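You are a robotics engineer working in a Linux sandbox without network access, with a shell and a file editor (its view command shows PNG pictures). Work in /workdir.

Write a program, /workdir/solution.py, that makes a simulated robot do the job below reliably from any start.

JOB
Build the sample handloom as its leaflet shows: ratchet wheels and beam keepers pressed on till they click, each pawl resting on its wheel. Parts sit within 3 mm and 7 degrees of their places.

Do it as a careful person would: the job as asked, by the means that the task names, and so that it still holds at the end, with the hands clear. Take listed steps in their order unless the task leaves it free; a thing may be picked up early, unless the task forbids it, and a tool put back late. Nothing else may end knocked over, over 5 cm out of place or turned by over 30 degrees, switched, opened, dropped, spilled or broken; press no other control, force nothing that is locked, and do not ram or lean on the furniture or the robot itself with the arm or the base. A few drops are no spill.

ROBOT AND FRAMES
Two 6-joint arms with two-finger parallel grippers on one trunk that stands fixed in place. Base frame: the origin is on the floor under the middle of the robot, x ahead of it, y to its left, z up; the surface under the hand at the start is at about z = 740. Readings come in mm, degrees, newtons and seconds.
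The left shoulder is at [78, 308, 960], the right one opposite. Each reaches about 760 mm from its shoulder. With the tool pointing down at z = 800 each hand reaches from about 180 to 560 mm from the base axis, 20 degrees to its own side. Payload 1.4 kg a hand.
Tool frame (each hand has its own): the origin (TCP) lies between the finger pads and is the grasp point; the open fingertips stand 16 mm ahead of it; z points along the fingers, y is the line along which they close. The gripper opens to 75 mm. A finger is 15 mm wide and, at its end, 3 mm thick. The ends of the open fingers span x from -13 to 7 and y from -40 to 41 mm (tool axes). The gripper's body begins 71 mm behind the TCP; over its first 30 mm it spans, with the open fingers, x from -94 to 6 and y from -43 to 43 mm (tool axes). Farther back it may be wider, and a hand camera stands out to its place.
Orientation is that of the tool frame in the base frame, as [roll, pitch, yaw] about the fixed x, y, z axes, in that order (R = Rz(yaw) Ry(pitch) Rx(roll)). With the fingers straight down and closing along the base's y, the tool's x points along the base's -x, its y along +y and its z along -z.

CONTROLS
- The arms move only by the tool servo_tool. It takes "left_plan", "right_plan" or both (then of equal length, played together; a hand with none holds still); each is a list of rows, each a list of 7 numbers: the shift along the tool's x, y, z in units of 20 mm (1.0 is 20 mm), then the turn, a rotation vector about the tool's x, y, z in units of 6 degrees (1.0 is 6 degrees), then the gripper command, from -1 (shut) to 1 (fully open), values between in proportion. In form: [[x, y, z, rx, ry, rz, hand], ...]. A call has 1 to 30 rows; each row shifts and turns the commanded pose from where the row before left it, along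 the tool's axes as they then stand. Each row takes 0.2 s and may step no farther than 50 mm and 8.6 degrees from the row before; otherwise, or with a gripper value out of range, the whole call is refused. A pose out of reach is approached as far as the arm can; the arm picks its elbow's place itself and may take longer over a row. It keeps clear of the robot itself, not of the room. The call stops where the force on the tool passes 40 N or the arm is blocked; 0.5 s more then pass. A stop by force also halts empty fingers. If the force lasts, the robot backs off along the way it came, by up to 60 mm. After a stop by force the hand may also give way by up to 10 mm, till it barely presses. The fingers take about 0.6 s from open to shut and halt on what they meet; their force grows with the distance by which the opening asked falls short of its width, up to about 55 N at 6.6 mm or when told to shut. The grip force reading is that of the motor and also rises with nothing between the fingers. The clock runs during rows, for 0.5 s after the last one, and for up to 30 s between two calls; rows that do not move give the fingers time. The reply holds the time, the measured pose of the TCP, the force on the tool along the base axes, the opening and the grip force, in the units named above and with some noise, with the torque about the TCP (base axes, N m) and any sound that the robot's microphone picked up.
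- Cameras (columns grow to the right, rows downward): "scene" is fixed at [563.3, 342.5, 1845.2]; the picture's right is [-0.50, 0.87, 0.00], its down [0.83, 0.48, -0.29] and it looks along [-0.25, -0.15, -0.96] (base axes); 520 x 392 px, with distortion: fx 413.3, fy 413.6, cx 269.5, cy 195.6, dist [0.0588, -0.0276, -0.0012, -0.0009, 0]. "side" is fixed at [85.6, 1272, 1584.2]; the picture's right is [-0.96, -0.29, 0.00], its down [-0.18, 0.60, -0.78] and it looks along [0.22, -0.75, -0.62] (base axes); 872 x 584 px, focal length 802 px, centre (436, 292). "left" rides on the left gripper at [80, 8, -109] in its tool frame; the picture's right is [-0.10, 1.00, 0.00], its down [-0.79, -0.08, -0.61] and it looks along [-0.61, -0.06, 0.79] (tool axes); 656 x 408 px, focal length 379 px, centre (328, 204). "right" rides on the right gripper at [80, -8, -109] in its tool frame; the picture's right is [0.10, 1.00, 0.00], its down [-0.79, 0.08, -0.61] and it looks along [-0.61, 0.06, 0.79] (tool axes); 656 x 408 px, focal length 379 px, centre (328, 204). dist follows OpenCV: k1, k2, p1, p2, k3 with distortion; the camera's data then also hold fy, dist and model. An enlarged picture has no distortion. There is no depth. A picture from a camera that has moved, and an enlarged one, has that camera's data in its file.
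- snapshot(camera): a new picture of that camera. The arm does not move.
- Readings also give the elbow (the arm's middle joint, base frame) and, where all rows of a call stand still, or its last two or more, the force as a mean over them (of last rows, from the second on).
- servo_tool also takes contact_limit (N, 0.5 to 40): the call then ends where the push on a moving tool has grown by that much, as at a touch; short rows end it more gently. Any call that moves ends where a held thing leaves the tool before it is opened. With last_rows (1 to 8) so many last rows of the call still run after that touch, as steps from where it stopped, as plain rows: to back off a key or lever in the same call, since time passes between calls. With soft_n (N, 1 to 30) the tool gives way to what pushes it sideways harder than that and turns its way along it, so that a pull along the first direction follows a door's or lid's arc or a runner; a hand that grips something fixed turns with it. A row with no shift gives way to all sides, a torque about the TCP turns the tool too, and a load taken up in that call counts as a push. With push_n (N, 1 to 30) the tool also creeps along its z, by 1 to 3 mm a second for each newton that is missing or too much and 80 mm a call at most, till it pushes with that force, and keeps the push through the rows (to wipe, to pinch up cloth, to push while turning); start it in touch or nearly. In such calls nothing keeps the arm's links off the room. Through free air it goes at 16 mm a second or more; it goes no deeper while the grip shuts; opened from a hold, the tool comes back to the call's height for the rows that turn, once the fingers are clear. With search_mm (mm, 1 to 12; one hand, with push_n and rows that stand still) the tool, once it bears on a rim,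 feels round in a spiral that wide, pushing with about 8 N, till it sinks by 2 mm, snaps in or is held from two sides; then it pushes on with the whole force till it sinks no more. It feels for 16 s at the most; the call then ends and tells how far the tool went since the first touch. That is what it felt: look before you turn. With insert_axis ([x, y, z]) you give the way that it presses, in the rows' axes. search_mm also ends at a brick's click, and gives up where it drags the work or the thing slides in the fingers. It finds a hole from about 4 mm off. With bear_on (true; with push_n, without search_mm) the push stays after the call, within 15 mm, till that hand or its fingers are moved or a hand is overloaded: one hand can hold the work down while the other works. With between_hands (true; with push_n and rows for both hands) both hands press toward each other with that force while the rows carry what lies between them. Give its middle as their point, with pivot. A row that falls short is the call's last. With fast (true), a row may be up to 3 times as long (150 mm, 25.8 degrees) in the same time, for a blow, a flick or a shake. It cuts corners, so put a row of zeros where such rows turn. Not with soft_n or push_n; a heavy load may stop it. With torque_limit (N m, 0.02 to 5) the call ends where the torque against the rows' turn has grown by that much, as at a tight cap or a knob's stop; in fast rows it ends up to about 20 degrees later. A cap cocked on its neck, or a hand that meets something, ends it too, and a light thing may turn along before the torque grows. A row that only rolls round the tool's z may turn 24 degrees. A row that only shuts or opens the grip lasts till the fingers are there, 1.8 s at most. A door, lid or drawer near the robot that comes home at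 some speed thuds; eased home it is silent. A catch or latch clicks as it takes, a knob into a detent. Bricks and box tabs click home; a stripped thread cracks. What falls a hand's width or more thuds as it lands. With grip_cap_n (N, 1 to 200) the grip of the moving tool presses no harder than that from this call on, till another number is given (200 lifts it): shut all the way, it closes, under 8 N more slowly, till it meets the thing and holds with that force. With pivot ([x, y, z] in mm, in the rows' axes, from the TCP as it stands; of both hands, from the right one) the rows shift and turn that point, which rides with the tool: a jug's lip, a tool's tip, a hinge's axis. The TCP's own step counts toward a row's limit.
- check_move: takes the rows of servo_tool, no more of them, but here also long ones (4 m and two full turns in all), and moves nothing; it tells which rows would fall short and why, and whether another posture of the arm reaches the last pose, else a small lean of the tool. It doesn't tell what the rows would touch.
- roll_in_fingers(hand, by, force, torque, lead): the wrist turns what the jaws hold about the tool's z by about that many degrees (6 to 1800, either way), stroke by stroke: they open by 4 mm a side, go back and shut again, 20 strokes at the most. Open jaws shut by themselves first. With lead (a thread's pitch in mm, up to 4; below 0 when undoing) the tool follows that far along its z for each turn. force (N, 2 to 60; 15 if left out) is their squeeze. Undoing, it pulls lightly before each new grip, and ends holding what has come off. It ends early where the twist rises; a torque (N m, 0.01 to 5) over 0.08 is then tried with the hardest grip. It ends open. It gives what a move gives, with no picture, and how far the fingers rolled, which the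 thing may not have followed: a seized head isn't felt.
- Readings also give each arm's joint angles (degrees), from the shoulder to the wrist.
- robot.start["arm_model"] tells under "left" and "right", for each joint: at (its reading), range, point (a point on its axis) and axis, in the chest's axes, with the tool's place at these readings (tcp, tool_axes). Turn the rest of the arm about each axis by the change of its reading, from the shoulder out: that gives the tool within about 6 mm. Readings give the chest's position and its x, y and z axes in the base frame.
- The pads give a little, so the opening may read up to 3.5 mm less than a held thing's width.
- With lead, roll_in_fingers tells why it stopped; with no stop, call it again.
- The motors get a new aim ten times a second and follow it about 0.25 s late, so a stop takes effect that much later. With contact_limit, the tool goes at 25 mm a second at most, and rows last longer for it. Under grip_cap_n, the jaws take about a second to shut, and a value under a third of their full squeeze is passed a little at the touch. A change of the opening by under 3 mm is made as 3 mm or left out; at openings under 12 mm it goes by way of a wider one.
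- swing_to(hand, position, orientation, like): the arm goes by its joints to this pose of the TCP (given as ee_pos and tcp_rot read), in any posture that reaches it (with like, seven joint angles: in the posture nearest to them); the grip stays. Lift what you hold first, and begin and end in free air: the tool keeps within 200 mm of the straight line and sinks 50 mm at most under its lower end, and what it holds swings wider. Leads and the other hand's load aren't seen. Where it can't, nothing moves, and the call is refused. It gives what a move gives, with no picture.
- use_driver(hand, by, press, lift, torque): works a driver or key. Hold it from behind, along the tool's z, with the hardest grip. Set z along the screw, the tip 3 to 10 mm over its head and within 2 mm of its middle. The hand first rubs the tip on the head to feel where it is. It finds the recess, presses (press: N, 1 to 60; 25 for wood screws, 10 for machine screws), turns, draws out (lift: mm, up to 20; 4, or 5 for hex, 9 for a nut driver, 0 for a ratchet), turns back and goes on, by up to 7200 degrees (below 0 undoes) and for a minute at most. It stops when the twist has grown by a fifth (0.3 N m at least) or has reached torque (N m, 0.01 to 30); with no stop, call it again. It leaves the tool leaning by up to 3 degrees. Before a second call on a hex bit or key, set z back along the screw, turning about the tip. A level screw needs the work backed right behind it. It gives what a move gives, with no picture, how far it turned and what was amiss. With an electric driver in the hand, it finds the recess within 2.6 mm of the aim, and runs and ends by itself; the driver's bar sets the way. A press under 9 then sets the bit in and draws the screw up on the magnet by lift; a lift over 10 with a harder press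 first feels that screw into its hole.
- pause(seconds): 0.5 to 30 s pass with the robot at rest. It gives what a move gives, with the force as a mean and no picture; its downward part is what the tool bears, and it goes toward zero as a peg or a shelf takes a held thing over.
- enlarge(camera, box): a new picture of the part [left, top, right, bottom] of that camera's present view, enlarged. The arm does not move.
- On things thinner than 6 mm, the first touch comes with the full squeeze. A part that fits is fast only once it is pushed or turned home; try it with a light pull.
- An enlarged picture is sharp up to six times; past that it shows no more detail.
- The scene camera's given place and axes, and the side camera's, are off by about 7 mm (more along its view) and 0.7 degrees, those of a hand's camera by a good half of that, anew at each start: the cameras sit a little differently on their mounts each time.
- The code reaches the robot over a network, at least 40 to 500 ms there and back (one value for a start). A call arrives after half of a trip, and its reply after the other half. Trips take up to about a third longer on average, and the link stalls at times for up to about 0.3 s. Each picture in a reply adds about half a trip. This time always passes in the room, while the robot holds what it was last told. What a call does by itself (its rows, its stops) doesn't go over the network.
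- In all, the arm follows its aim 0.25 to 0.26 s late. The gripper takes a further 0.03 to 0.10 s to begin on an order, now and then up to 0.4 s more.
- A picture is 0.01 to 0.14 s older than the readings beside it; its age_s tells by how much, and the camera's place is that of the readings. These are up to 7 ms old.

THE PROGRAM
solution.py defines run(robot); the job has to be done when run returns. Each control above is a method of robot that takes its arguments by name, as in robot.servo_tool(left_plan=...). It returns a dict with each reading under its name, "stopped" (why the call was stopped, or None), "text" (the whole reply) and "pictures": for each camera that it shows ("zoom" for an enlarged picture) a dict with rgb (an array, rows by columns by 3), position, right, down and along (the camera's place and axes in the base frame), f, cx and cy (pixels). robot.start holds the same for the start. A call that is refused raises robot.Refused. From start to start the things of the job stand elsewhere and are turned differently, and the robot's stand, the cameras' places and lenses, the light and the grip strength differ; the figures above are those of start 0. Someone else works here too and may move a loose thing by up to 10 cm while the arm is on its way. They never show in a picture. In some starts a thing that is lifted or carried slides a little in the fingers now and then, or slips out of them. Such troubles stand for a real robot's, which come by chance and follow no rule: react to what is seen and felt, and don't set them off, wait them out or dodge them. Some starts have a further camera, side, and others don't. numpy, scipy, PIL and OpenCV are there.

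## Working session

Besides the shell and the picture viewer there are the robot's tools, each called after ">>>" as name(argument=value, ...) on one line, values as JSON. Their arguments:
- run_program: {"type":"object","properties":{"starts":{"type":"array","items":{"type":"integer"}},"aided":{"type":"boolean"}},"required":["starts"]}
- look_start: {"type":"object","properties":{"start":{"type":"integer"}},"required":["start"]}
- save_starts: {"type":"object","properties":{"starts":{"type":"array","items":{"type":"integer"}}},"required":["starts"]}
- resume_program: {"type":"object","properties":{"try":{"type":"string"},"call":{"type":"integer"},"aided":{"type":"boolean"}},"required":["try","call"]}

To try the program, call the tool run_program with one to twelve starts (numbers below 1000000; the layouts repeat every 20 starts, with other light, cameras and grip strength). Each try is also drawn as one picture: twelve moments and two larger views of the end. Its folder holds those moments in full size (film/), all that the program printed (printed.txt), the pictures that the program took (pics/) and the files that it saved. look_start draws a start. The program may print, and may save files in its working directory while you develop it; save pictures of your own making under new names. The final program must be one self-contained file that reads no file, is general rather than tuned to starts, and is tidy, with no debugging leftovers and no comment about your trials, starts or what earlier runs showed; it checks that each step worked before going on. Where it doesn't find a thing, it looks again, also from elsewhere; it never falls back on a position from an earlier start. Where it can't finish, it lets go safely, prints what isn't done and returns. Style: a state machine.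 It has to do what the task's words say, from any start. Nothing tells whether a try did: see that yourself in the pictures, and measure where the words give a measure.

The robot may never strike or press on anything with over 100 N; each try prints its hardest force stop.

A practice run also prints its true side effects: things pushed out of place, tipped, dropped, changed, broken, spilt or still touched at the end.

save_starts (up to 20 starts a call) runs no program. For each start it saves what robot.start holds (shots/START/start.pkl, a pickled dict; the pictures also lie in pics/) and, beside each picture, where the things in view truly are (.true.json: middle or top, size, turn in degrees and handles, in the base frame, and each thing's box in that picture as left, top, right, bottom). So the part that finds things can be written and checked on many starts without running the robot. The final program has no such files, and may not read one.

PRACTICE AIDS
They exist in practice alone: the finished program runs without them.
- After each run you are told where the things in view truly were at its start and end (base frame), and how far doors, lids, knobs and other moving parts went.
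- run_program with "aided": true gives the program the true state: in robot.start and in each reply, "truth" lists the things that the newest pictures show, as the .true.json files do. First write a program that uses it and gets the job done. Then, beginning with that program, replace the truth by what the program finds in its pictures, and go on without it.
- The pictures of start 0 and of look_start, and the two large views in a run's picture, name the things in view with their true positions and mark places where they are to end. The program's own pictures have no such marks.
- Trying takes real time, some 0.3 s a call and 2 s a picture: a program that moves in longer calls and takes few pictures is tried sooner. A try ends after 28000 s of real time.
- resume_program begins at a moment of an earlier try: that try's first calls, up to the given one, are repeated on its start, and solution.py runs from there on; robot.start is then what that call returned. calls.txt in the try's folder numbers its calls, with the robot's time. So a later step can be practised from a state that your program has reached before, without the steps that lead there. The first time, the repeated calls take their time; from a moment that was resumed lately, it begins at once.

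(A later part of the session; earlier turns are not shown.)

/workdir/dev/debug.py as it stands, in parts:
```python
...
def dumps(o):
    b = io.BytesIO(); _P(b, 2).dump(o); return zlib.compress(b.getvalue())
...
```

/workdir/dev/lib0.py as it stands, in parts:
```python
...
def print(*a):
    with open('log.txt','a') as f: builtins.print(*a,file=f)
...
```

```bash
cd /workdir && sed -n 1,300p src/h_build.py
```

```text
# ---------------------------------------------------------------- putting a part in

class Insertion:
    """Leads the part in an arm's hand to its seat. Places are told as U, V and the way left to go.

    The arm is too soft to hit a narrow guide at once. So the part lands leaning and a little aside, with its low
    edge over the opening, and is swept across under a light press till that edge meets the guide's wall."""

    LIGHT, FIRM, PUSH = 3.5, 8.0, 4.5
    HOVER, ASTRAY, ATTEMPTS = 8.0, 7.0, 8

    def __init__(self, world, arm, fitting, seat):
        self.world, self.arm, self.fitting, self.seat, self.part = world, arm, fitting, seat, arm.load
        self.nose = fitting.nose * fitting.way @ seat[:3, :3]
        self.guides = [t for t, T in world.built.items() if gaps(self.part.shape, t.shape, (inv(T) @ seat)[None])[0] < 1.5]
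        self.signs, self.steep, self.leaning, self.shift = np.ones(2), 1.0, np.zeros(2, bool), np.zeros(3)

    @property
    def seated(self):
        return shifted(self.world.base.T @ self.seat, self.shift)

    @property
    def frame(self):
        way = self.fitting.way
        return pose(apply(self.seated, self.nose), self.world.base.T[:3, :3] @ np.column_stack([X, np.cross(X, way), -way]))

    @property
    def spot(self):
        return -self.fitting.aside * self.signs * self.leaning

    def tool(self, across, left):
        """The tool's pose for the part at a place, with its present lean."""
        u, v = np.radians(self.fitting.slant * self.signs * self.leaning * self.steep)
        return self.frame @ pose((*across, left), rot((-v, u, 0))) @ inv(self.frame) @ self.seated @ inv(self.arm.grip)

    def where(self, tool=None):
        return apply(inv(self.frame) @ (self.arm.tool if tool is None else tool) @ self.arm.grip, self.nose)

    def compliance(self):
        axes = self.frame[:3, :3]
        return axes.T @ self.arm.compliance(apply(self.frame, self.where())) @ axes

    def lag(self, press):
        """How far the aim has to lie beyond the part to press it with so many newtons."""
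        return 2.5 + press / np.linalg.inv(self.compliance())[2, 2]

    def lead(self, across, left):
        self.arm.slide(self.tool(across, left), step=2.5)

    def bear(self, press, push=(0, 0), across=None):
        """Presses the part along its way and pushes it across, in newtons."""
        at = self.where()
        across = at[:2] if across is None else across
        self.arm.bear(self.tool(across, at[2]), [(apply(self.frame, at), self.frame[:3, :3] @ (*push, -press))])

    def leans(self):
        """The ways of leaning the part, as signs and steepness, the roomiest first."""
        fitting, mover, options = self.fitting, self.world.mover(self.arm), []
        self.leaning = np.ones(2, bool)
        for steep, *signs in itertools.product((1.0, 0.5), *[(-1, 1) if slant > 0 else (-1,) for slant in fitting.slant]):
            self.signs, self.steep = np.array(signs), steep
            qs = self.arm.joints(np.array([self.tool(self.spot * share, fitting.entry + 5) for share in (0, 1)]))
            if np.isfinite(strain(qs)).all():
                options.append(((strain(qs) + cramped(mover.room(qs, 8.0) + 3)).sum() - 7 * steep, signs, steep))
        if not options:
            raise Setback('there is no room to lean the part')
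        return [(np.array(signs), steep) for cost, signs, steep in sorted(options) if cost <= min(options)[0] + 3]

    def measure(self):
        """Looks how the part and its guides stand to each other."""
        world, mouth = self.world, apply(self.frame, (0, 0, self.fitting.entry))
        if world.look(self.arm, starts=32, close=self.part, slack=2.5).support[self.part] < 0.4:
            raise Setback(f'the {self.part.name} is not in the fingers as it was')
        shifts = [apply(t.T @ inv(world.base.T @ world.built[t]), mouth) - mouth for t in self.guides]
        self.shift = np.mean(shifts or [np.zeros(3)], 0)

    def hover(self):
        """Brings the part before its guide as the cameras see it."""
        self.leaning, left = np.ones(2, bool), self.fitting.entry + self.HOVER
        self.arm.settle(self.tool(self.spot, left + 3), 2.0)
        self.measure()
        self.arm.settle(self.tool(self.spot, left), 1.5)

    def descend(self, press):
        """Moves the part on till it stalls under a press, steering it while it is free. Tells how far it has to go."""
        fitting, at, aim = self.fitting, self.where(), self.where(self.arm.aimed)
        start, across, left = at[2], aim[:2], aim[2]
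        while at[2] > -3:
            self.leaning &= at[2] > fitting.levels - 4
            if at[2] < start - 5:
                press = self.FIRM if at[2] < min(fitting.rims) - 4 else self.LIGHT
            lag, most = at[2] - left, self.lag(press)
            if lag > max(most - 1.5, 4):
                break
            if lag < 3.5:
                across = self.spot + np.clip(across + 0.6 * (self.spot - at[:2]) - self.spot, -3, 3)
                left -= np.clip(min(abs(left - level) for level in (*fitting.rims, fitting.short)) / 2, 3, 12)
            else:
                left = max(left - 8, at[2] - max(most, 5.5))
            self.lead(across, left)
            at = self.where()
        return at[2]

    def sweep(self, axis, sign, beyond):
        """Pushes the part across till it sinks or stays at least so far beyond its middle, and sets it upright."""
        way, softness, give = np.eye(2)[axis] * sign, self.compliance()[axis, axis], self.fitting.give[axis]
        start = at = self.where()
        for offset in np.arange(5, 40, 4):
            before = at
            self.bear(self.LIGHT, offset / softness * way, start[:2])
            at = self.where()
            stays = at[:2] @ way > beyond + give and (at - before)[:2] @ way < 1.5
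            hard = offset - (at - start)[:2] @ way > min(self.PUSH * softness, 22)
            if at[2] < start[2] - 3.5 or stays or hard or at[:2] @ way > self.ASTRAY + give - 2:
                break
        self.leaning[axis] = False
        self.lead(at[:2] + way, at[2] - self.lag(self.LIGHT))

    def attempt(self):
        """Lands the part and sweeps it over each rim that stops it. Tells whether it got home."""
        fitting = self.fitting
        queues = {rim: [(axes[k:], sign, beyond) for sign, beyond in ((1, 0.5), (-1, -1), (1, 2.5)) for k in range(len(axes))]
                  for rim, axes in fitting.rims.items()}
        self.hover()
        left = self.descend(self.LIGHT)
        while (np.abs(self.where()[:2]) < self.ASTRAY + fitting.give).all():
            if left < (5 if fitting.clicks else 2.5):
                return True
            rim = min(queues, key=lambda level: abs(level - left))
            if not queues[rim] or left > rim + 9:
                break
            axes, sign, beyond = queues[rim].pop(0)
            self.leaning[list(axes)] = sign > 0 and left > rim - 2.5
            self.sweep(axes[0], sign * self.signs[axes[0]], beyond)
            left = self.descend(self.FIRM)
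        return False

    def back_off(self):
        self.bear(0)
        self.lead(self.where()[:2], self.fitting.entry + self.HOVER)

    def go_home(self):
        for self.signs, self.steep in itertools.islice(itertools.cycle(self.leans()), self.ATTEMPTS):
            if self.attempt():
                return
            self.back_off()
        raise Setback(f'the {self.part.name} does not go in')

    def ease(self):
        """Takes the strain off the arm, so that it does not spring when the fingers open."""
        self.leaning[:] = False
        self.bear(2, across=self.where()[:2] * (self.fitting.give == 0))


class Threading(Insertion):
    """Leads a wheel or a pawl onto its pin, till the inner finger meets the loom.

    The loom's frame rocks away by some mm under the lightest push, so only the cameras tell how far the part is on."""

    ROCK = 7.0

    def attempt(self):
        self.hover()
        self.shift = self.shift - self.ROCK * self.frame[:3, 2]
        self.descend(self.LIGHT)
        self.measure()
        if np.abs(self.where()[:2]).max() > self.ASTRAY:
            return False
        self.sweep(V, self.signs[V], 0.5)
        for press in (3, 4, 5, 6, 7, 7):
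            self.bear(press)
        self.measure()
        at = self.where()
        return at[2] < self.fitting.short and np.linalg.norm(at[:2]) < self.ASTRAY

    def ease(self):
        self.bear(0)
        self.arm.slide(shifted(self.arm.aimed, 0.5 * self.ROCK * self.frame[:3, 2]))


class Press:
    """Presses a keeper home with the tips of the shut fingers. Points and turns are in the base's frame."""

    OPENING, MOST = 0.0, 27

    def __init__(self, world, seat):
        self.world, self.foothold, options = world, self.aim_at(seat), []
        for self.arm, self.R in itertools.product(world.arms, self.stances()):
            tool = self.tool(self.foothold, self.OPENING)
            qs = self.arm.joints(np.array([shifted(tool, 8 * Z), tool @ pose(-Planner.BACK * Z)]))
            if np.isfinite(strain(qs)).all():
                aims = np.array([self.arm.strained(tool, self.pushes(tool, force)) for force in (0, self.MOST)])
                cost = strain(np.clip([*qs, aims[1]], LOWEST + 1, HIGHEST - 1)).mean() + np.abs(aims[1] - qs[0]).max() / 8
                options.append((cost + 8 * (1 + self.R[2, 2]), self.arm, self.R, qs, aims))
        options = [(cost + cramped(min(*Mover(arm, world.things, self.OPENING).room(qs, 8.0),
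                                       *Mover.guard(arm, aims, self.OPENING) + 8)), arm, R)
                   for cost, arm, R, qs, aims in sorted(options, key=lambda option: option[0])[:60]]
        cost, self.arm, self.R = min(options, key=lambda option: option[0], default=(np.inf, None, None))
        if not np.isfinite(cost):
            raise Setback('there is no room to press the part home')

    @staticmethod
    def aim_at(seat):
        return seat[:3, 3] + 13 * Z

    @staticmethod
    def stances():
        return [turn(Y, a) @ turn(X, b) @ turn(Z, yaw) @ DOWN
                for a in range(-40, 41, 20) for b in range(-40, 41, 20) for yaw in range(0, 360, 45)]

    def tip(self, opening):
        """The point of the tool that bears down."""
        return TIP - np.clip(60 * self.R[2] * (1, 1, 0), (-5.5, -2, 0), (5.5, 2, 0))

    def tool(self, point, opening):
        return self.world.base.T @ pose(point - self.R @ self.tip(opening), self.R)

    def pushes(self, tool, force):
        return [(apply(tool, self.tip(self.arm.opening)), -force * Z)]

    def where(self):
        return apply(inv(self.world.base.T) @ self.arm.tool, self.tip(self.arm.opening))

    def anchor(self):
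        return np.r_[self.foothold[:2], self.where()[2]]

    def bear(self, force):
        tool = self.tool(self.anchor(), self.arm.opening)
        self.arm.bear(tool, self.pushes(tool, force))

    def land(self):
        arm, world = self.arm, self.world
        if not world.other(arm).watching:
            world.park(world.other(arm))
        arm.jaws(self.OPENING)
        world.reach(arm, self.tool(self.foothold, self.OPENING) @ pose(-30 * Z))
        world.look(arm, starts=24)
        arm.settle(self.tool(self.foothold + 8 * Z, self.OPENING))
        arm.slide(self.tool(self.foothold - 3 * Z, self.OPENING), step=2.0)

    def step(self, force):
        """Presses with a force, and tells whether the fingers are still where they belong."""
        self.bear(force)
        return self.where()[2] > self.foothold[2] - 14

    def leave(self):
        self.arm.slide(self.arm.aimed @ pose(-Planner.BACK * Z), step=5.0)

    def run(self):
        """Presses ever harder till the part clicks, and tells whether it did."""
        self.land()
        self.arm.clicked = False
        for force in range(3, self.MOST + 1, 2):
            if not self.step(force) or self.arm.clicked:
                break
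        for force in np.arange(force - 6, -6, -6).clip(0):
            self.bear(force)
        self.leave()
        return self.arm.clicked


class Clamp(Press):
    """Presses a wheel home: one fingertip leans on the beam's core, and the other one squeezes the wheel on.

    The beam lies loose, so it is that fingertip's friction that holds it against the push, and its load keeps the
    loom from sliding."""

    OPENING = 62.0

    @staticmethod
    def aim_at(seat):
        return np.array([seat[0, 3], -65, 55.6])

    @staticmethod
    def stances():
        return [turn(Y, lean) @ turn(X, 11) @ turn(Z, yaw) @ DOWN for lean in range(-40, 41, 10) for yaw in (0, 180)]

    def tip(self, opening):
        return TIP + np.sign(self.R[1, 1]) * opening / 2 * Y

    def pushes(self, tool, force):
        inner = self.tip(self.arm.opening)
        return [(apply(tool, inner), -(force + 7) * Z), (apply(tool, inner * (1, -1, 1)), force * self.world.base.T[:3, 1])]

    def anchor(self):
        return np.r_[self.foothold[0], self.where()[1:]]

    def land(self):
        super().land()
        for opening in (54, 47, 42):
            self.bear(0)
            self.arm.jaws(opening)

    def step(self, force):
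        self.bear(force)
        self.arm.jaws(0, squeeze=2 + 0.7 * force)
        return self.arm.opening > 24

    def leave(self):
        """Opened wide, the inner finger would push the beam out of the wheel again."""
```

```bash
cd /workdir && sed -n 300,600p src/h_build.py
```

```text
        """Opened wide, the inner finger would push the beam out of the wheel again."""
        self.arm.jaws(self.arm.opening + 3, squeeze=3)
        super().leave()


# ---------------------------------------------------------------- the job

class Builder:
    """The state machine: each state does one thing, checks it, and returns the next state or raises a Setback."""

    PATIENCE = 8

    def __init__(self, robot):
        self.world, self.steps = World(robot), leaflet_steps()
        self.place, self.legs, self.holding, self.insertion = None, [], None, None
        self.setbacks, self.misses, self.rested, self.inspections = 0, [], None, 0

    def run(self, state):
        while state:
            try:
                state = state()
            except (Setback, self.world.robot.Refused) as setback:
                print(f'Setback: {setback}.')
                self.setbacks += 1
                state = self.recover if self.setbacks <= self.PATIENCE else self.give_up
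                if self.setbacks > self.PATIENCE + 2:
                    break
        undone = [place.kind for place in self.places if not place.done]
        print('Not done: ' + ', '.join(undone) + '.' if undone else 'The loom is built.')

    @property
    def places(self):
        return [place for step in self.steps for place in step]

    @property
    def part(self):
        return self.place.part

    @property
    def held(self):
        """The leg by which the part is in a hand, if it is."""
        if self.holding and self.holding.arm.load:
            self.holding.tool = inv(self.holding.arm.grip)
            return self.holding
        return None

    def planner(self):
        return Planner(self.world.arms, self.world.things, self.part, self.place, self.world.base.T, self.setbacks)

    def rise(self):
        for arm in self.world.arms:
            self.world.travel(arm, np.r_[arm.q[0], arm.parked[1:5], arm.q[5]])
            self.world.park(arm)
        return self.survey

    def survey(self):
        self.world.survey()
        return self.calibrate

    def calibrate(self):
        for arm in self.world.arms:
            self.world.calibrate(arm)
            self.world.park(arm)
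        return self.lay_out

    def effort(self, base):
        """What it would cost to build the whole loom with the base at a pose."""
        things, total = [Thing(t.name, t.shape, base if t.name == 'base' else t.T) for t in self.world.things], 0.0
        loose = list(things)
        for place in self.places:
            part = loose.pop([t.name for t in loose].index(place.kind))
            total += min(Planner(self.world.arms, things, part, place, base).plan()[0], 100)
            part.T = base @ place.drooped(place.T)
        return total

    def lay_out(self):
        """The base is alike both ways round, so the pinned side goes where the hands work best."""
        base = self.world.base
        base.T = min((base.T, base.T @ spun(Z, 180)), key=self.effort)
        return self.choose

    def choose(self):
        place = next((p for p in self.places if not p.done), None)
        if not place:
            return self.inspect
        self.place, self.setbacks, self.misses, self.rested = place, 0, [], None
        place.part = next(t for t in self.world.named(place.kind) if t not in self.world.built)
        return self.plan

    def plan(self):
        held = self.held
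        _, self.legs = self.planner().plan(held)
        if not self.legs:
            raise Setback(f'there is no way to bring the {self.part.name} to its place')
        if not held:
            return self.spot
        return {Leg.PLACE: self.carry, Leg.PASS: self.offer, Leg.PUT_DOWN: self.put_down}[self.legs[0].ending]

    def spot(self):
        """Brings the open hand before the part and looks where exactly that is."""
        world, leg, part, offered = self.world, self.legs[0], self.part, self.held
        arm, before = leg.arm, leg.tool @ pose(-Planner.BACK * Z)
        if not offered:
            world.park(world.other(arm))
        arm.jaws(OPEN if world.mover(arm, OPEN).room([arm.joints(part.T @ before)])[0] > 5 else leg.opening)
        world.reach(arm, part.T @ before)
        for _ in range(3):
            middle = apply(part.T, part.shape.middle)
            play = Freedom([part], middle, 1.0, 2) if offered else Freedom([part], middle, (2.5, 2.5, 0.7), (1, 1, 3))
            if world.look(arm, [part], [play], 24).support[part] < 0.6:
                raise Setback(f'the {part.name} is not where it was')
            if apart(arm.tool, part.T @ before)[0] < 4:
                return self.grasp
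            arm.settle(part.T @ before, 2.0)
        raise Setback(f'the hand does not get to the {part.name}')

    def grasp(self):
        leg, part, giving = self.legs[0], self.part, self.held
        arm, goal = leg.arm, part.T @ leg.tool
        arm.jaws(leg.opening)
        arm.settle(goal @ pose(-18 * Z), 1.5)
        arm.settle(goal)
        arm.jaws(0)
        if not -5 < arm.opening - leg.width < 2.5:
            raise Setback(f'the fingers missed the {part.name}')
        if not giving:
            self.rested = Thing(part.name, part.shape, part.T, part.holder)
        self.holding = leg
        arm.take(part, inv(leg.tool))
        if giving:
            giving.arm.let_go(giving.opening)
        else:
            arm.slide(shifted(arm.aimed, Planner.LIFT * Z), step=8.0)
        arm.carry()
        return self.weigh

    def weigh(self):
        """Looks how the part sits in the fingers. If that can't be made out, it is put back."""
        arm = self.holding.arm
        for slack in (2.0, 7.0):
            if self.world.look(arm, starts=48, slack=slack).support[self.part] > 0.45:
                return self.plan
            arm.grip = arm.flush
        self.setbacks += 1
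        self.legs = [self.held.until(self.rested.T, Leg.PUT_DOWN)]
        return self.put_down

    def offer(self):
        leg = self.legs.pop(0)
        self.world.reach(leg.arm, leg.end @ leg.tool)
        self.world.look(leg.arm)
        return self.spot

    def put_down(self):
        world, leg, part = self.world, self.legs[0], self.part
        arm = leg.arm
        world.park(world.other(arm))
        world.reach(arm, shifted(leg.end, Planner.LIFT * Z) @ leg.tool)
        world.look(arm)
        arm.settle(shifted(leg.end, 8 * Z) @ inv(arm.grip))
        arm.slide(shifted(arm.aimed, -14 * Z), step=3.0)
        arm.slide(shifted(arm.tool, -2 * Z), step=5.0)
        arm.let_go(leg.opening)
        part.holder = world.holder_under(part)
        return self.plan if self.setbacks <= self.PATIENCE else self.finish

    def carry(self):
        world, arm = self.world, self.legs[0].arm
        fitting, end = self.place.fitting, self.legs[0].end
        insertion = (Threading if fitting.way[1] else Insertion)(world, arm, fitting, inv(world.base.T) @ end)
        world.park(world.other(arm))
        world.reach(arm, insertion.tool((0, 0), fitting.entry + Planner.STAND_OFF))
        world.look(arm, starts=24)
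        sought = [self.part, Thing(self.part.name, self.part.shape, end), *(insertion.guides or [world.base])]
        world.watch(world.other(arm), apply(insertion.frame, (0, 0, fitting.entry)), sought, (arm.tool @ arm.mount)[:3, 3])
        self.insertion = insertion
        return self.insert

    def insert(self):
        insertion = self.insertion
        insertion.arm.clicked = False
        insertion.go_home()
        insertion.ease()
        return self.release

    def release(self):
        leg, seat, self.insertion = self.legs.pop(0), self.insertion.seat, None
        self.world.build_in(self.part, self.place.drooped(seat))
        leg.arm.let_go(leg.opening)
        return self.press if self.place.fitting.clicks and not leg.arm.clicked else self.check

    def press(self):
        for _ in range(2):
            if (Clamp if self.part.name == 'wheel' else Press)(self.world, self.world.built[self.part]).run():
                return self.check
        raise Setback(f'the {self.part.name} does not click')

    def sits(self, place, arm):
        """Looks, and if in doubt from elsewhere again, whether a part sits in its place."""
        world, part = self.world, place.part
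        for again in (False, True):
            if again:
                world.park(world.other(arm))
                world.watch(arm, apply(world.base.T, place.T[:3, 3]), [part], world.overhead[:3, 3])
            fit = world.look(arm, [part], [Freedom([part], part.T[:3, 3], 1.5, 2)], 24, close=part)
            if fit.support[part] > 0.5 and fit.count[part] > 25 and place.holds(inv(world.base.T) @ part.T):
                return True
        return False

    def check(self):
        arm = min(self.world.arms, key=lambda arm: apart(arm.tool, self.part.T)[0])
        if not self.sits(self.place, arm):
            raise Setback(f'the {self.part.name} is not in its place')
        self.place.done = True
        return self.choose

    def inspect(self):
        """Looks whether the parts that sit loosest are still in their places."""
        self.inspections += 1
        for self.place in self.steps[-2] + self.steps[-1]:
            if not self.sits(self.place, self.world.nearest(self.world.base.T[:3, 3])):
                self.place.done, self.setbacks, self.misses, self.rested = False, 0, [], None
                return self.search if self.inspections < 4 else self.finish
        return self.finish

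    def withdraw(self, arm):
        """Takes the strain off an arm, and draws it and its load back from whatever they touch."""
        arm.relax()
        if not arm.load and arm.opening > arm.asked + 3:
            arm.jaws(arm.opening + 8)
        for _ in range(2):
            if self.world.mover(arm).room([arm.q])[0] < 6:
                out = self.insertion.frame[:3, 2] if self.insertion else Z
                with contextlib.suppress(Setback):
                    arm.slide(shifted(arm.aimed, 40 * (out if arm.load else -arm.tool[:3, 2])), step=8.0)

    def recover(self):
        """Frees both hands after a setback, and takes the job up again from what is found."""
        for arm in sorted(self.world.arms, key=lambda arm: bool(arm.load)):
            self.withdraw(arm)
        self.insertion = None
        return self.rise if not self.place else self.weigh if self.held else self.search

    def search(self):
        """Finds the trays, the base and the part anew."""
        world, part = self.world, self.part
        world.built.pop(part, None)
        if self.rested and apart(part.T, self.rested.T)[0] < Planner.LIFT + 30:
            part.T, part.holder = self.rested.T, self.rested.holder
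        for arm in world.arms:
            world.park(arm)
        for holder in world.holders:
            world.refit(holder)
        self.rested = None
        if not Search(world, part, self.misses).run(part.T):
            raise Setback(f'the {part.name} is not to be found')
        self.misses.append(apply(part.T, part.shape.middle))
        part.holder, seat = world.holder_under(part), inv(world.base.T) @ part.T
        if not self.place.holds(seat):
            return self.plan
        world.build_in(part, min(self.place.drooped(self.place.T) @ kind_of(part.name).alike, key=lambda T: apart(T, seat)[1]))
        return self.press if self.place.fitting.clicks else self.check

    def give_up(self):
        for arm in self.world.arms:
            self.withdraw(arm)
        if not self.held:
            return self.finish
        self.legs = [self.planner().anywhere(self.held)]
        return self.put_down

    def finish(self):
        for arm in self.world.arms:
            self.world.park(arm)
        return None


def run(robot):
    builder = Builder(robot)
    builder.run(builder.rise)
```

```bash
cd /workdir && cat dev/debug.py dev/mk.py dev/sum.sh dev/lg.sh dev/envd.py
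```

```text
# ================================================================ DEV ONLY
import pickle, io, os, time, builtins, traceback, base64, zlib
np.set_printoptions(precision=1, suppress=True, linewidth=200)
_SH = dict(SHAPES); _SH.update(F0=FINGERS[0], F1=FINGERS[1], PALM=PALM, HAND=HAND, L0=LINKS[0], L1=LINKS[1], L2=LINKS[2], TRUNK=TRUNK, SHO=SHOULDERS)
_ID = {id(v): k for k, v in _SH.items()}
class D: n = 0; robot = None; t0 = time.time(); k = 0; builder = None; clock = 0; live = False; pic = 0
def log(*a):
    if not D.live: return builtins.print(*a)
    with open('log.txt', 'a') as f: builtins.print(D.n, *a, file=f)
class _P(pickle.Pickler):
    def persistent_id(s, o):
        if id(o) in _ID: return 'S' + _ID[id(o)]
        if isinstance(o, Spy): return 'robot'
        if isinstance(o, type) and globals().get(o.__name__) is o: return 'C' + o.__name__
class _U(pickle.Unpickler):
    def persistent_load(s, k): return D.robot if k == 'robot' else _SH[k[1:]] if k[0] == 'S' else globals()[k[1:]]
def dumps(o):
    b = io.BytesIO(); _P(b, 2).dump(o); return zlib.compress(b.getvalue())
def loads(b): return _U(io.BytesIO(zlib.decompress(b))).load()
def _slim(r): return {k: v for k, v in r.items() if k not in ('pictures', 'arm_model', 'truth')}
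class Spy:
    def __init__(s, r): s.r = r; s.start = r.start; s.Refused = r.Refused; s.truth = r.start.get('truth')
    def __getattr__(s, name):
        f = getattr(s.r, name)
        def call(**kw):
            D.n += 1
            r = f(**kw)
            if r.get('truth'): s.truth = r['truth']
            if r.get('pictures'): D.pic = D.n; open('piclist.txt', 'a').write('%d\n' % D.n)
            D.clock = r.get('clock', D.clock)
            t = r.get('text', '')
            if r.get('stopped'): log('   STOPPED', r['stopped'])
            odd = [l for l in t.split('\n') if not l.startswith(('left_', 'right_', 'chest', 'left j', 'right j', 'clock'))]
            if odd and name == 'servo_tool': log('   TEXT', odd, {k: v for k, v in r.items() if not k.startswith(('left', 'right', 'chest', 'clock', 'text', 'pictures', 'truth'))})
            with open('calls.pk', 'ab') as o: pickle.dump((D.n, name, kw, _slim(r)), o)
            return r
        return call
_read = Arm.read
def _read2(s, r): _read(s, _slim(r))
Arm.read = _read2
def overlay(fit, view, gamma=.7):
    im = np.ascontiguousarray((255 * (view.rgb[:, :, ::-1] / 255) ** gamma).astype(np.uint8))
    for m in fit.marks:
        if m.view is view:
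            for p, t in zip(m.pixels, m.trust): cv2.circle(im, tuple(int(round(c * 16)) for c in p), 14, (0, 255, 0) if t > .55 else (0, 0, 255), -1, cv2.LINE_AA, 4)
    return im
_fit = Fit.__init__
def _fit2(s, views, things, scene, freedoms, *a, **k):
    before = {t: t.T for t in list(things) + list(views)}; t0 = time.time()
    _fit(s, views, things, scene, freedoms, *a, **k)
    def mv(t):
        p = apply(before[t], t.shape.middle) if isinstance(t, Thing) else before[t][:3, 3]
        d = untwist(t.T @ inv(before[t]), p); return '%s %.1f' % (d[:3], np.degrees(np.linalg.norm(d[3:])))
    D.k += 1; own = [f.members[0] for f in freedoms if len(f.members) == 1 and f.basis.shape[1] == 6]
    log('   fit', D.k, 'sc %.0f' % s.score, 'cam', mv(views[0]), '|', ' | '.join('%s %.2f/%d %s' % (t.name, s.support[t], s.count[t], mv(t) if i < 2 or t in own else '') for i, t in enumerate([t for t in things if s.count[t] or t in own])), '%.1fs' % (time.time() - t0))
    if D.live:
        for i, v in enumerate(views[::-1][:3 if len(views) < 4 and D.n > 33 else 1]): cv2.imwrite('f%04d_%d.jpg' % (D.k, D.pic - i), overlay(s, v), [1, 80])
    D.fit = s
Fit.__init__ = _fit2
_play = Arm.play
def _play2(s, qs, **k):
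    ok = _play(s, qs, **k)
    if D.live:
        with open('joints.pk', 'ab') as o: pickle.dump((D.n, s.name, np.array(qs), s.q, s.force, k), o)
    return ok
Arm.play = _play2
_look = World.look
def _look2(s, *a, **k):
    if D.live: open('look%04d.pk' % (D.n + 1), 'wb').write(dumps((s, a, k)))
    return _look(s, *a, **k)
World.look = _look2
def _wrap(name):
    f = getattr(Builder, name)
    def state(s, *a, **k):
        if D.live:
            open('state%04d_%s.pk' % (D.n, name), 'wb').write(dumps((s, name, D.n, D.k)))
            log('==', name, getattr(getattr(s, 'place', None), 'kind', ''), 'clock %.0f real %.0f' % (D.clock, time.time() - D.t0))
            if STOP and STOP(s, name): raise KeyboardInterrupt
        try: return f(s, *a, **k)
        except Setback as e: log('   SETBACK', e); raise
        finally:
            if name == 'check' and s.part in s.world.built:
                w = s.world; log('   placed', *('%.1f' % v for v in apart(s.part.T, w.base.T @ w.built[s.part])))
                log('   play', ' '.join('%s%s' % (t.name[:4], (inv(w.base.T) @ t.T)[:3, 3] - T[:3, 3]) for t, T in w.built.items() if D.fit.count.get(t, 0) > 30))
    state.__name__ = name
    setattr(Builder, name, state)
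import re as _re, inspect as _in
for _n in STATES: _wrap(_n)
def run(robot):
    D.robot = Spy(robot); D.live = True; D.t0 = time.time()
    try:
        if RESUME:
            b, name, D.n, D.k = loads(base64.b64decode(RESUME))
            D.robot.start = dict(robot.start, pictures={c: dict(p, rgb=np.zeros(p['rgb'], np.uint8)) for c, p in CAMS.items()})
            for old, new in zip(sum(b.steps, []), sum(leaflet_steps(), [])): old.fitting, old.T, old.droop = new.fitting, new.T, new.droop
            for a in b.world.arms: a.__dict__.setdefault('squeeze', 200); a.__dict__.setdefault('width', a.opening)
            for k, v in dict(setbacks=0, misses=[], rested=None, inspections=0).items(): b.__dict__.setdefault(k, v)
            if 'holding' not in b.__dict__:
                b.holding = next((l for l in [*b.legs, b.giving] if l and l.arm.load), None)
                if name not in ('insert', 'release'): b.insertion = None
            if getattr(b, 'insertion', None) and b.place: b.insertion.fitting = b.place.fitting
        else:
            b, name = Builder(D.robot), 'rise'
        D.builder = b
        if EXPERIMENT: EXPERIMENT(b, name)
        else: b.run(getattr(b, name))
    except KeyboardInterrupt: log('stopped on purpose')
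    except Exception: log(traceback.format_exc()); builtins.print(traceback.format_exc()[-100:])
    log('END clock %.0f real %.0f' % (D.clock, time.time() - D.t0))
def true_of(name,near):
    ts=[t for t in (D.robot.truth or []) if name in t['name']]
    return min(ts,key=lambda t:np.linalg.norm(np.array(t['centre'])-near)) if ts else None
def show(I,tag='',truth=False):
    a=I.arm; R=inv(I.frame)@a.tool@a.grip@inv(I.seated)@I.frame; t=''
    if truth:
        a.robot.snapshot(camera=a.name); t=true_of(a.load.name.split()[-1],a.load.T[:3,3]); t=t and (t['centre'],t['foot_top_z'],t['yaw'],t['tilt'])
    log(tag,'at',I.where(),'tilt',np.degrees(rotvec(R)),'F',a.force@I.frame[:3,:3],t)
def extra(a): return [l for l in a.reply['text'].split('\n') if not l.startswith(('left_','right_','chest','left j','right j'))]

def _trace(name, cls=Insertion):
    f = getattr(cls, name)
    def g(s, *a, **k):
        r = f(s, *a, **k)
        if name == 'lead': show(s, '      L')
        elif name == 'bear': show(s, '      B%.0f%s' % (a[0], np.array(a[1]) if len(a) > 1 else ''))
        elif name == 'measure': show(s, '    measure shift %s' % s.shift)
        elif name == 'hover': show(s, '    hover %s' % s.signs)
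        elif name == 'attempt': log('    ATTEMPT', s.part.name, r)
        return r
    setattr(cls, name, g)
for _n in ('lead', 'bear', 'hover', 'measure', 'attempt'): _trace(_n)
_trace('attempt', Threading)
_cb = Press.bear
def _cb2(s, f):
    _cb(s, f); a = s.arm
    log('      C%d' % f, 'tip', s.where() - s.foothold, 'open', a.opening, 'F', a.force @ s.world.base.T[:3, :3], 'off %.0f %.1f' % apart(a.tool, a.aimed), a.clicked)
Press.bear = _cb2

def _tr(cls, name, fmt):
    f = getattr(cls, name)
    def g(s, *a, **k):
        r = f(s, *a, **k)
        if name == 'guesses': r = list(r)
        log('   ' + name.upper(), fmt(s, r, *a)); return r
    setattr(cls, name, g)
_tr(Search, 'guesses', lambda s, r, v, c: (c, ['%.2f %s' % (x, T[:3, 3]) for x, T in r[:1]]))
_tr(Search, 'examine', lambda s, r, g: ('%.2f' % r[0], 'from', g[:3, 3], 'to', r[1][:3, 3], 'up', r[1][2, :3].round(2).tolist()))
_tr(Builder, 'effort', lambda s, r, T: '%.0f %.0f' % (heading(T), r))
_tr(Planner, 'plan', lambda s, r, *a: '%s %.1f %s' % (s.part.name, r[0], [(l.arm.name, l.ending) for l in r[1]]))
# mk.py [final] [resume=RUN:CALL] [stop=expr] [exp=file]
import sys,glob,re,base64,json,os,cv2
a=dict((x.split('=',1)+[1])[:2] for x in sys.argv[1:])
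src='\n\n'.join(open(f).read().strip('\n')+'\n' for f in sorted(glob.glob('/workdir/src/*.py')))
if 'final' not in a:
    b=src[src.index('class Builder'):]
    states=sorted(set(re.findall(r'self\.(\w+)\b(?!\(|\.|\[)',' '.join(re.findall(r'return .*',b))))&set(re.findall(r'def (\w+)\(self\)',b))|{'rise','recover','give_up'}); states=[x for x in states if x not in('held','part','places')]
    head='\nSTATES=%r\nSTOP=%s\nEXPERIMENT=None\nRESUME=None\n'%(states,'lambda s,name:'+a['stop'] if 'stop' in a else None)
    if 'resume' in a:
        run,call=a['resume'].split(':'); d=glob.glob('/workdir/runs/%s*'%run)[0]
        f=sorted(glob.glob(d+'/state%04d_*.pk'%int(call.split('_')[0])),key=os.path.getmtime); f=[x for x in f if '_' not in call or x.endswith(call.split('_',1)[1]+'.pk')][0]
        start=d.split('start')[-1]; cams={}
        for c in('scene','left','right'):
            g=[x for x in sorted(glob.glob('/workdir/runs/*_start%s/pics/000_%s.json'%(start,c)))][0]
            j=json.load(open(g)); j['rgb']=cv2.imread(g[:-4]+'png').shape; cams[c]=j
        head+='RESUME=%r\nCAMS=%r\n'%(base64.b64encode(open(f,'rb').read()),cams); print('resume',os.path.basename(d),os.path.basename(f))
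    src+=head+open('/workdir/dev/debug.py').read()
    if 'exp' in a: src+='\n'+open(a['exp']).read()
compile(src,'s','exec'); open(a.get('out','/workdir/solution.py'),'w').write(src); print(len(src.split('\n')),'lines')
#!/bin/bash
for d in /workdir/runs/$1_start*; do echo "-- ${d##*start}: $(grep -E 'ATTEMPT|placed|SETB|STOPP|Error' $d/log.txt | sed -E 's/ +/ /g; s/ATTEMPT //; s/(\.[0-9])[0-9]+/\1/g; s/ True/+/; s/ False/-/; s/^[0-9]+ placed/=/; s/ (side|beam)//' | cut -c1-90 | tr '\n' ';' | sed 's/;=/=/g' | cut -c1-${2:-700})"; done
#!/bin/bash
# lg.sh RUN FROMCALL [TOCALL] [width]
d=$(ls -d /workdir/runs/$1* | head -1); awk -v a=${2:-0} -v b=${3:-99999} '($1+0>=a && $1+0<=b) || $1!~/^[0-9]+$/' $d/log.txt | cut -c1-${4:-200}
exec(open('/workdir/dev/env.py').read())
STATES=[];STOP=None
exec(compile(open('/workdir/dev/debug.py').read(),'debug','exec'))
def undist(p):
    Km=np.array([[p['f'],0,p['cx']-.5],[0,p.get('fy',p['f']),p['cy']-.5],[0,0,1]])
    q=dict(p); q['rgb']=cv2.undistort(p['rgb'],Km,np.array(p.get('dist',[0]*5)),None,K(p)); return q
def rundir(r): return glob.glob('/workdir/runs/%s*'%r)[0]
class Replay:
    "hands back the recorded pictures from call n on"
    def __init__(s,run,n=0):
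        s.d=rundir(run); s.n=n; s.start={'pictures':{c:loadpic(None,sorted(glob.glob('/workdir/runs/*_start%s/pics/000_%s.png'%(s.d.split('start')[-1],c)))[0]) for c in('scene','left','right')}}
    def _next(s):
        ns=[int(x) for x in open(s.d+'/piclist.txt')]; fs=sorted([f for f in glob.glob(s.d+'/pics/*.png') if not os.path.basename(f).startswith('000_')],key=lambda f:int(os.path.basename(f).split('_')[0]))
        i=[k for k,n in enumerate(ns) if n>s.n][0]; s.n=ns[i]; f=fs[i-len(ns)]
        return {'pictures':{f.split('_')[-1][:-4]:loadpic(None,f)}}
    def snapshot(s,**k): return s._next()
    def enlarge(s,**k): return s._next()
def state(run,n):
    D.robot=Replay(run,n); f=sorted(glob.glob(rundir(run)+'/state%04d_*.pk'%n),key=os.path.getmtime)[0]; return loads(open(f,'rb').read())[0]
def relook(run,n):
    D.robot=Replay(run,n-1); return loads(open(rundir(run)+'/look%04d.pk'%n,'rb').read())
def calls(run):
    out=[];f=open(rundir(run)+'/calls.pk','rb')
    try:
        while 1: out.append(pickle.load(f))
    except EOFError: return out
def stream(run,name):
    out=[];f=open(rundir(run)+'/'+name,'rb')
    try:
        while 1: out.append(pickle.load(f))
    except EOFError: return out
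```

```bash
cd /workdir && cat dev/env.py dev/fv.py dev/zv.py dev/ed.py; dev/lg.sh 040 1228 1300 170 | grep -v "      [LB]" | head -60; ls runs/040_start0 | head -80; python3 -c "
import json;d=json.load(open('shots/0/pics/000_scene.true.json'));print(json.dumps(d)[:1500])"
```

```text
import re,json,glob,pickle,sys,time,os
os.environ.setdefault('OPENBLAS_NUM_THREADS','1')
exec(open('/workdir/dev/meas.py').read())
for _f in sorted(glob.glob('/workdir/src/[b-y]_*.py')): exec(compile(open(_f).read(),_f,'exec'))
_s=open('/workdir/dev/pm.py').read(); exec(_s[_s.index('def draw'):_s.index('def layout')])
def kit(base,lt,rt):
    W=[Thing('base',SHAPES['base'],flat(base[0],base[1],762,base[2]))]
    for n,p in(('frame tray',lt),('fittings tray',rt)):
        T=flat(p[0],p[1],740,p[2]); W.append(Thing(n,SHAPES[n],T)); W+=[Thing(k,SHAPES[k],T@P) for k,P in PACKING[n]]
    return W
def truth(s):
    seen={}
    for f in glob.glob(f'/workdir/shots/{s%20}/pics/*.true.json'):
        for t in json.load(open(f))['things']: seen[(t['name'],tuple(t['centre']))]=t
    return list(seen.values())
def true_kit(s):
    T=truth(s); g=lambda n:[t for t in T if t['name']==n][0]; f=lambda n,o=0:g(n)['centre'][:2]+[g(n)['yaw']+o]
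    return kit(f('loom base'),f('plain loom side'),f('sample shuttle',90))
def read_pose(r,h): return pose(r[h+'_ee_pos'],Rotation.from_euler('xyz',r[h+'_tcp_rot'],degrees=True).as_matrix())
class FakeRobot:
    def __init__(s,n=0): s.start=pickle.load(open(f'/workdir/shots/{n}/start.pkl','rb'))
def hulls(view,things,im=None,col=(0,255,0),gamma=.6):
    if im is None: im=np.ascontiguousarray((255*(view.rgb[:,:,::-1]/255)**gamma).astype(np.uint8))
    for t in things:
        for s in t.shape.solids:
            u,d=view.project(apply(t.T,s.corners))
            if d.min()>20: cv2.polylines(im,[(cv2.convexHull(u.astype(np.float32))*4).astype(np.int32)],True,col,1,cv2.LINE_AA,2)
    return im
# fv.py RUN COLS WIDTH callnumbers... : fit overlays, hand pictures turned upright
import sys,glob,cv2,numpy as np,os
d=glob.glob('/workdir/runs/%s*'%sys.argv[1])[0]; cols,w=int(sys.argv[2]),int(sys.argv[3]); ims=[]
for n in sys.argv[4:]:
    f=sorted(glob.glob(d+'/f*_%s.jpg'%n))[-1]; im=cv2.imread(f)
    if im.shape[1]==656: im=im[::-1,::-1]
    im=cv2.resize(im,(w,w*im.shape[0]//im.shape[1]),interpolation=cv2.INTER_AREA if w<im.shape[1] else cv2.INTER_CUBIC); cv2.putText(im,n,(3,16),0,.6,(0,255,255),2); ims.append(im)
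H=max(i.shape[0] for i in ims); ims=[np.pad(i,((0,H-i.shape[0]),(0,0),(0,0))) for i in ims]
while len(ims)%cols: ims.append(np.zeros_like(ims[0]))
cv2.imwrite('/workdir/v/a.png',np.vstack([np.hstack(ims[i:i+cols]) for i in range(0,len(ims),cols)]))
# zv.py RUN COLS WIDTH [glob] : montage of z_*.jpg
import sys,glob,cv2,numpy as np,os
d=glob.glob('/workdir/runs/%s*'%sys.argv[1])[0]; cols,w=int(sys.argv[2]),int(sys.argv[3]); ims=[]
for f in sorted(glob.glob(d+'/z_%s.jpg'%(sys.argv[4] if len(sys.argv)>4 else '*'))):
    im=cv2.imread(f)
    if 'scene' not in f: im=im[::-1,::-1]
    im=cv2.resize(im,(w,w*im.shape[0]//im.shape[1]),interpolation=cv2.INTER_AREA); cv2.putText(im,os.path.basename(f)[2:-4],(3,16),0,.6,(0,255,255),2); ims.append(im)
H=max(i.shape[0] for i in ims); ims=[np.pad(i,((0,H-i.shape[0]),(0,0),(0,0))) for i in ims]
while len(ims)%cols: ims.append(np.zeros_like(ims[0]))
cv2.imwrite('/workdir/v/a.png',np.vstack([np.hstack(ims[i:i+cols]) for i in range(0,len(ims),cols)]))
def sub(f,a,b,n=1):
    f='/workdir/'+f; s=open(f).read(); assert s.count(a)>=1,(f,a); open(f,'w').write(s.replace(a,b) if n==0 else s.replace(a,b,n))
def cut(f,a,b,new):
    f='/workdir/'+f; s=open(f).read(); i=s.index(a); j=s.index(b,i) if b else len(s); open(f,'w').write(s[:i]+new+s[j:])
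A,B,C,D,E,F,G,H=['src/'+x+'.py' for x in 'a_geom b_models c_vision d_arm e_plan f_loom g_world h_build'.split()]
1228 == plan pawl clock 0 real 0
1228    PLAN pawl 2.1 [('left', 'place')]
1228 == carry pawl clock 0 real 0
1231    fit 160 sc 249 cam [1.3 0.1 0.5] 0.4 | fittings tray 0.84/80 [-1.3  0.7  0. ] 0.1 | base 0.57/115 [ 0.7 -0.9  0. ] 0.0 | pinned side 0.88/129  | rail 0.99/124  | 
1231 == insert pawl clock 1584 real 9
1234    fit 161 sc 486 cam [-1.7  0.2 -0.4] 0.7 | fittings tray 0.90/132 [-0.5  0.6  0. ] 0.2 | base 0.81/118 [-0.1  1.   0. ] 0.2 | pinned side 0.88/314  | post 0.89/100
1234     measure shift [-0.8 -0.1 -0.3] at [-0.3  3.  28. ] tilt [-10.9  -0.6   0.3] F [-2.2 -0.2  2.4] 
1235     hover [-1 -1] at [-1.   3.7 25.6] tilt [-11.6   0.1   0.3] F [-3.6  0.1  2.4] 
1244    fit 162 sc 404 cam [-1.6  0.2 -1. ] 0.1 | fittings tray 0.89/112 [-0.4 -0.2  0. ] 0.2 | base 0.74/99 [-0. -0.  0.] 0.0 | pinned side 0.88/197  | post 0.83/130  | 
1244     measure shift [5.2 0.1 1.1] at [-2.9  3.5 15.5] tilt [-15.2   2.2  -1.3] F [-1.6 -1.3  5.5] 
1256    fit 163 sc 474 cam [-0.1  0.4  0.3] 0.6 | fittings tray 0.72/190 [0. 0. 0.] 0.0 | base 0.69/108 [-0.2  0.   0. ] 0.1 | pinned side 0.89/263  | post 0.84/130  | ra
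1256     measure shift [ 5.5 -0.1  1.3] at [-4.6 -2.1 16.6] tilt [-0.1 -0.1 -1.1] F [1.8 0.5 5.9] 
1256     ATTEMPT pawl False
1261    fit 164 sc 516 cam [ 1.4 -0.3  0.3] 0.6 | fittings tray 0.85/157 [ 0.7 -0.   0. ] 0.0 | base 0.83/111 [0.1 0.  0. ] 0.0 | pinned side 0.86/295  | post 0.92/115  |
1261     measure shift [-0.3 -0.1 -0.1] at [-0.1  2.1 21.3] tilt [-4.9 -0.1  2.3] F [-2.5 -0.1  1.2] 
1263     hover [-1 -1] at [ 0.6  3.2 25.8] tilt [-5.9 -0.3  0.2] F [-1.7 -0.5  0.4] 
1273    fit 165 sc 446 cam [-1.1 -0.  -0.6] 0.2 | fittings tray 0.84/133 [-0.5 -0.1  0. ] 0.0 | base 0.84/116 [ 0.  -0.1  0. ] 0.0 | pinned side 0.92/240  | post 0.87/128
1273     measure shift [5.5 0.1 1.1] at [-0.8  3.  15.9] tilt [-9.8  2.5 -0.4] F [-1.1  0.5  6.5] 
1286    fit 166 sc 450 cam [-1.2  0.5  0.6] 0.5 | fittings tray 0.69/215 [-0.1  0.   0. ] 0.1 | base 0.73/130 [ 1.  -0.5  0. ] 0.4 | pinned side 0.83/236  | post 0.84/131
1286     measure shift [ 5.3 -0.   1.2] at [ 0.1 -5.9  0.8] tilt [-0.7 -1.4 -0.6] F [0.7 0.1 6.8] 
1286     ATTEMPT pawl True
1288 == release pawl clock 1643 real 89
1290 == check pawl clock 1646 real 92
1292    fit 167 sc 507 cam [ 3.3  0.6 -0.8] 0.6 | pawl 0.87/208 [-2.9 -0.8 -1.8] 4.7 | fittings tray 0.73/271 [-0.4 -0.1  0. ] 0.2 | base 0.76/92  | plain side 1.00/2  | 
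1294    fit 168 sc 510 cam [ 0.4  1.4 -1.1] 0.2 | pawl 0.85/208 [-3.1 -0.8 -1.8] 4.7 | fittings tray 0.74/270 [ 0. -0.  0.] 0.0 | base 0.75/92  | plain side 1.00/2  | pin
1294    SETBACK the pawl is not in its place
1294    placed 4.6 4.7
1294    play pinn[ 0.  -0.1  0. ] post[ 0.  -0.3  0. ] rail[ 0.2 -1.   0. ] warp[-0.1 -0.7  0. ] whee[-0. -1.  0.] keep[-0.  -1.2  0. ] keep[-0.  -1.1  0. ] pawl[-0.  -0.
1294 == recover pawl clock 1646 real 97
1294 stopped on purpose
1294 END clock 1646 real 97
calls.pk
calls.txt
f0160_1231.jpg
f0161_1233.jpg
f0161_1234.jpg
f0162_1243.jpg
f0162_1244.jpg
f0163_1255.jpg
f0163_1256.jpg
f0164_1260.jpg
f0164_1261.jpg
f0165_1272.jpg
f0165_1273.jpg
f0166_1285.jpg
f0166_1286.jpg
f0167_1291.jpg
f0167_1292.jpg
f0168_1293.jpg
f0168_1294.jpg
film
film.png
joints.pk
log.txt
look1231.pk
look1233.pk
look1243.pk
look1255.pk
look1260.pk
look1272.pk
look1285.pk
look1291.pk
look1293.pk
piclist.txt
pics
printed.txt
solution.py
state1228_carry.pk
state1228_plan.pk
state1231_insert.pk
state1288_release.pk
state1290_check.pk
state1294_recover.pk
{"time_s": 0.0, "things": [{"name": "loom base", "centre": [345.0, 172.0, 751.0], "size": [320.0, 210.0, 22.0], "yaw": -89.0, "tilt": 0, "foot_top_z": [740.0, 762.0], "box": [190, 159, 329, 280]}, {"name": "pinned loom side", "centre": [328.0, 560.0, 801.0], "size": [290.0, 32.0, 105.0], "yaw": 3.0, "tilt": 0, "foot_top_z": [749.0, 854.0], "box": [371, 229, 427, 341]}, {"name": "cross rail", "centre": [330.0, 512.0, 771.0], "size": [206.0, 10.0, 44.0], "yaw": 3.0, "tilt": 0, "foot_top_z": [749.0, 793.0], "box": [357, 279, 377, 312]}, {"name": "cloth beam", "centre": [358.0, -59.0, 772.0], "size": [33.0, 33.0, 217.0], "yaw": -93.0, "tilt": 90, "foot_top_z": [755.0, 789.0], "box": [157, 148, 209, 214]}, {"name": "pawl",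 "centre": [380.0, -223.0, 751.0], "size": [64.0, 18.0, 10.0], "yaw": -3.0, "tilt": 0, "foot_top_z": [746.0, 756.0], "box": [126, 151, 143, 170]}, {"name": "heddle post", "centre": [215.0, 397.0, 804.0], "size": [24.0, 20.0, 110.0], "yaw": -87.0, "tilt": 0, "foot_top_z": [749.0, 859.0], "box": [354, 201, 366, 220]}, {"name": "plain loom side", "centre": [325.0, 614.0, 801.0], "size": [290.0, 12.0, 105.0], "yaw": 3.0, "tilt": 0, "foot_top_z": [749.0, 854.0], "box": [386, 237, 444, 349]}, {"name": "cross rail", "centre": [333.0, 470.0, 771.0], "size": [206.0, 10.0, 44.0], "yaw": 3.0, "tilt": 0, "foot_top_z": [749.0, 793.0], "box": [341, 261, 365, 304]}, {"name": "warp beam", "centre": [355.0, -123.0, 772.0], "size": [39.0, 39.0, 217.0], "yaw": -93.0, "tilt": 90, "f
```

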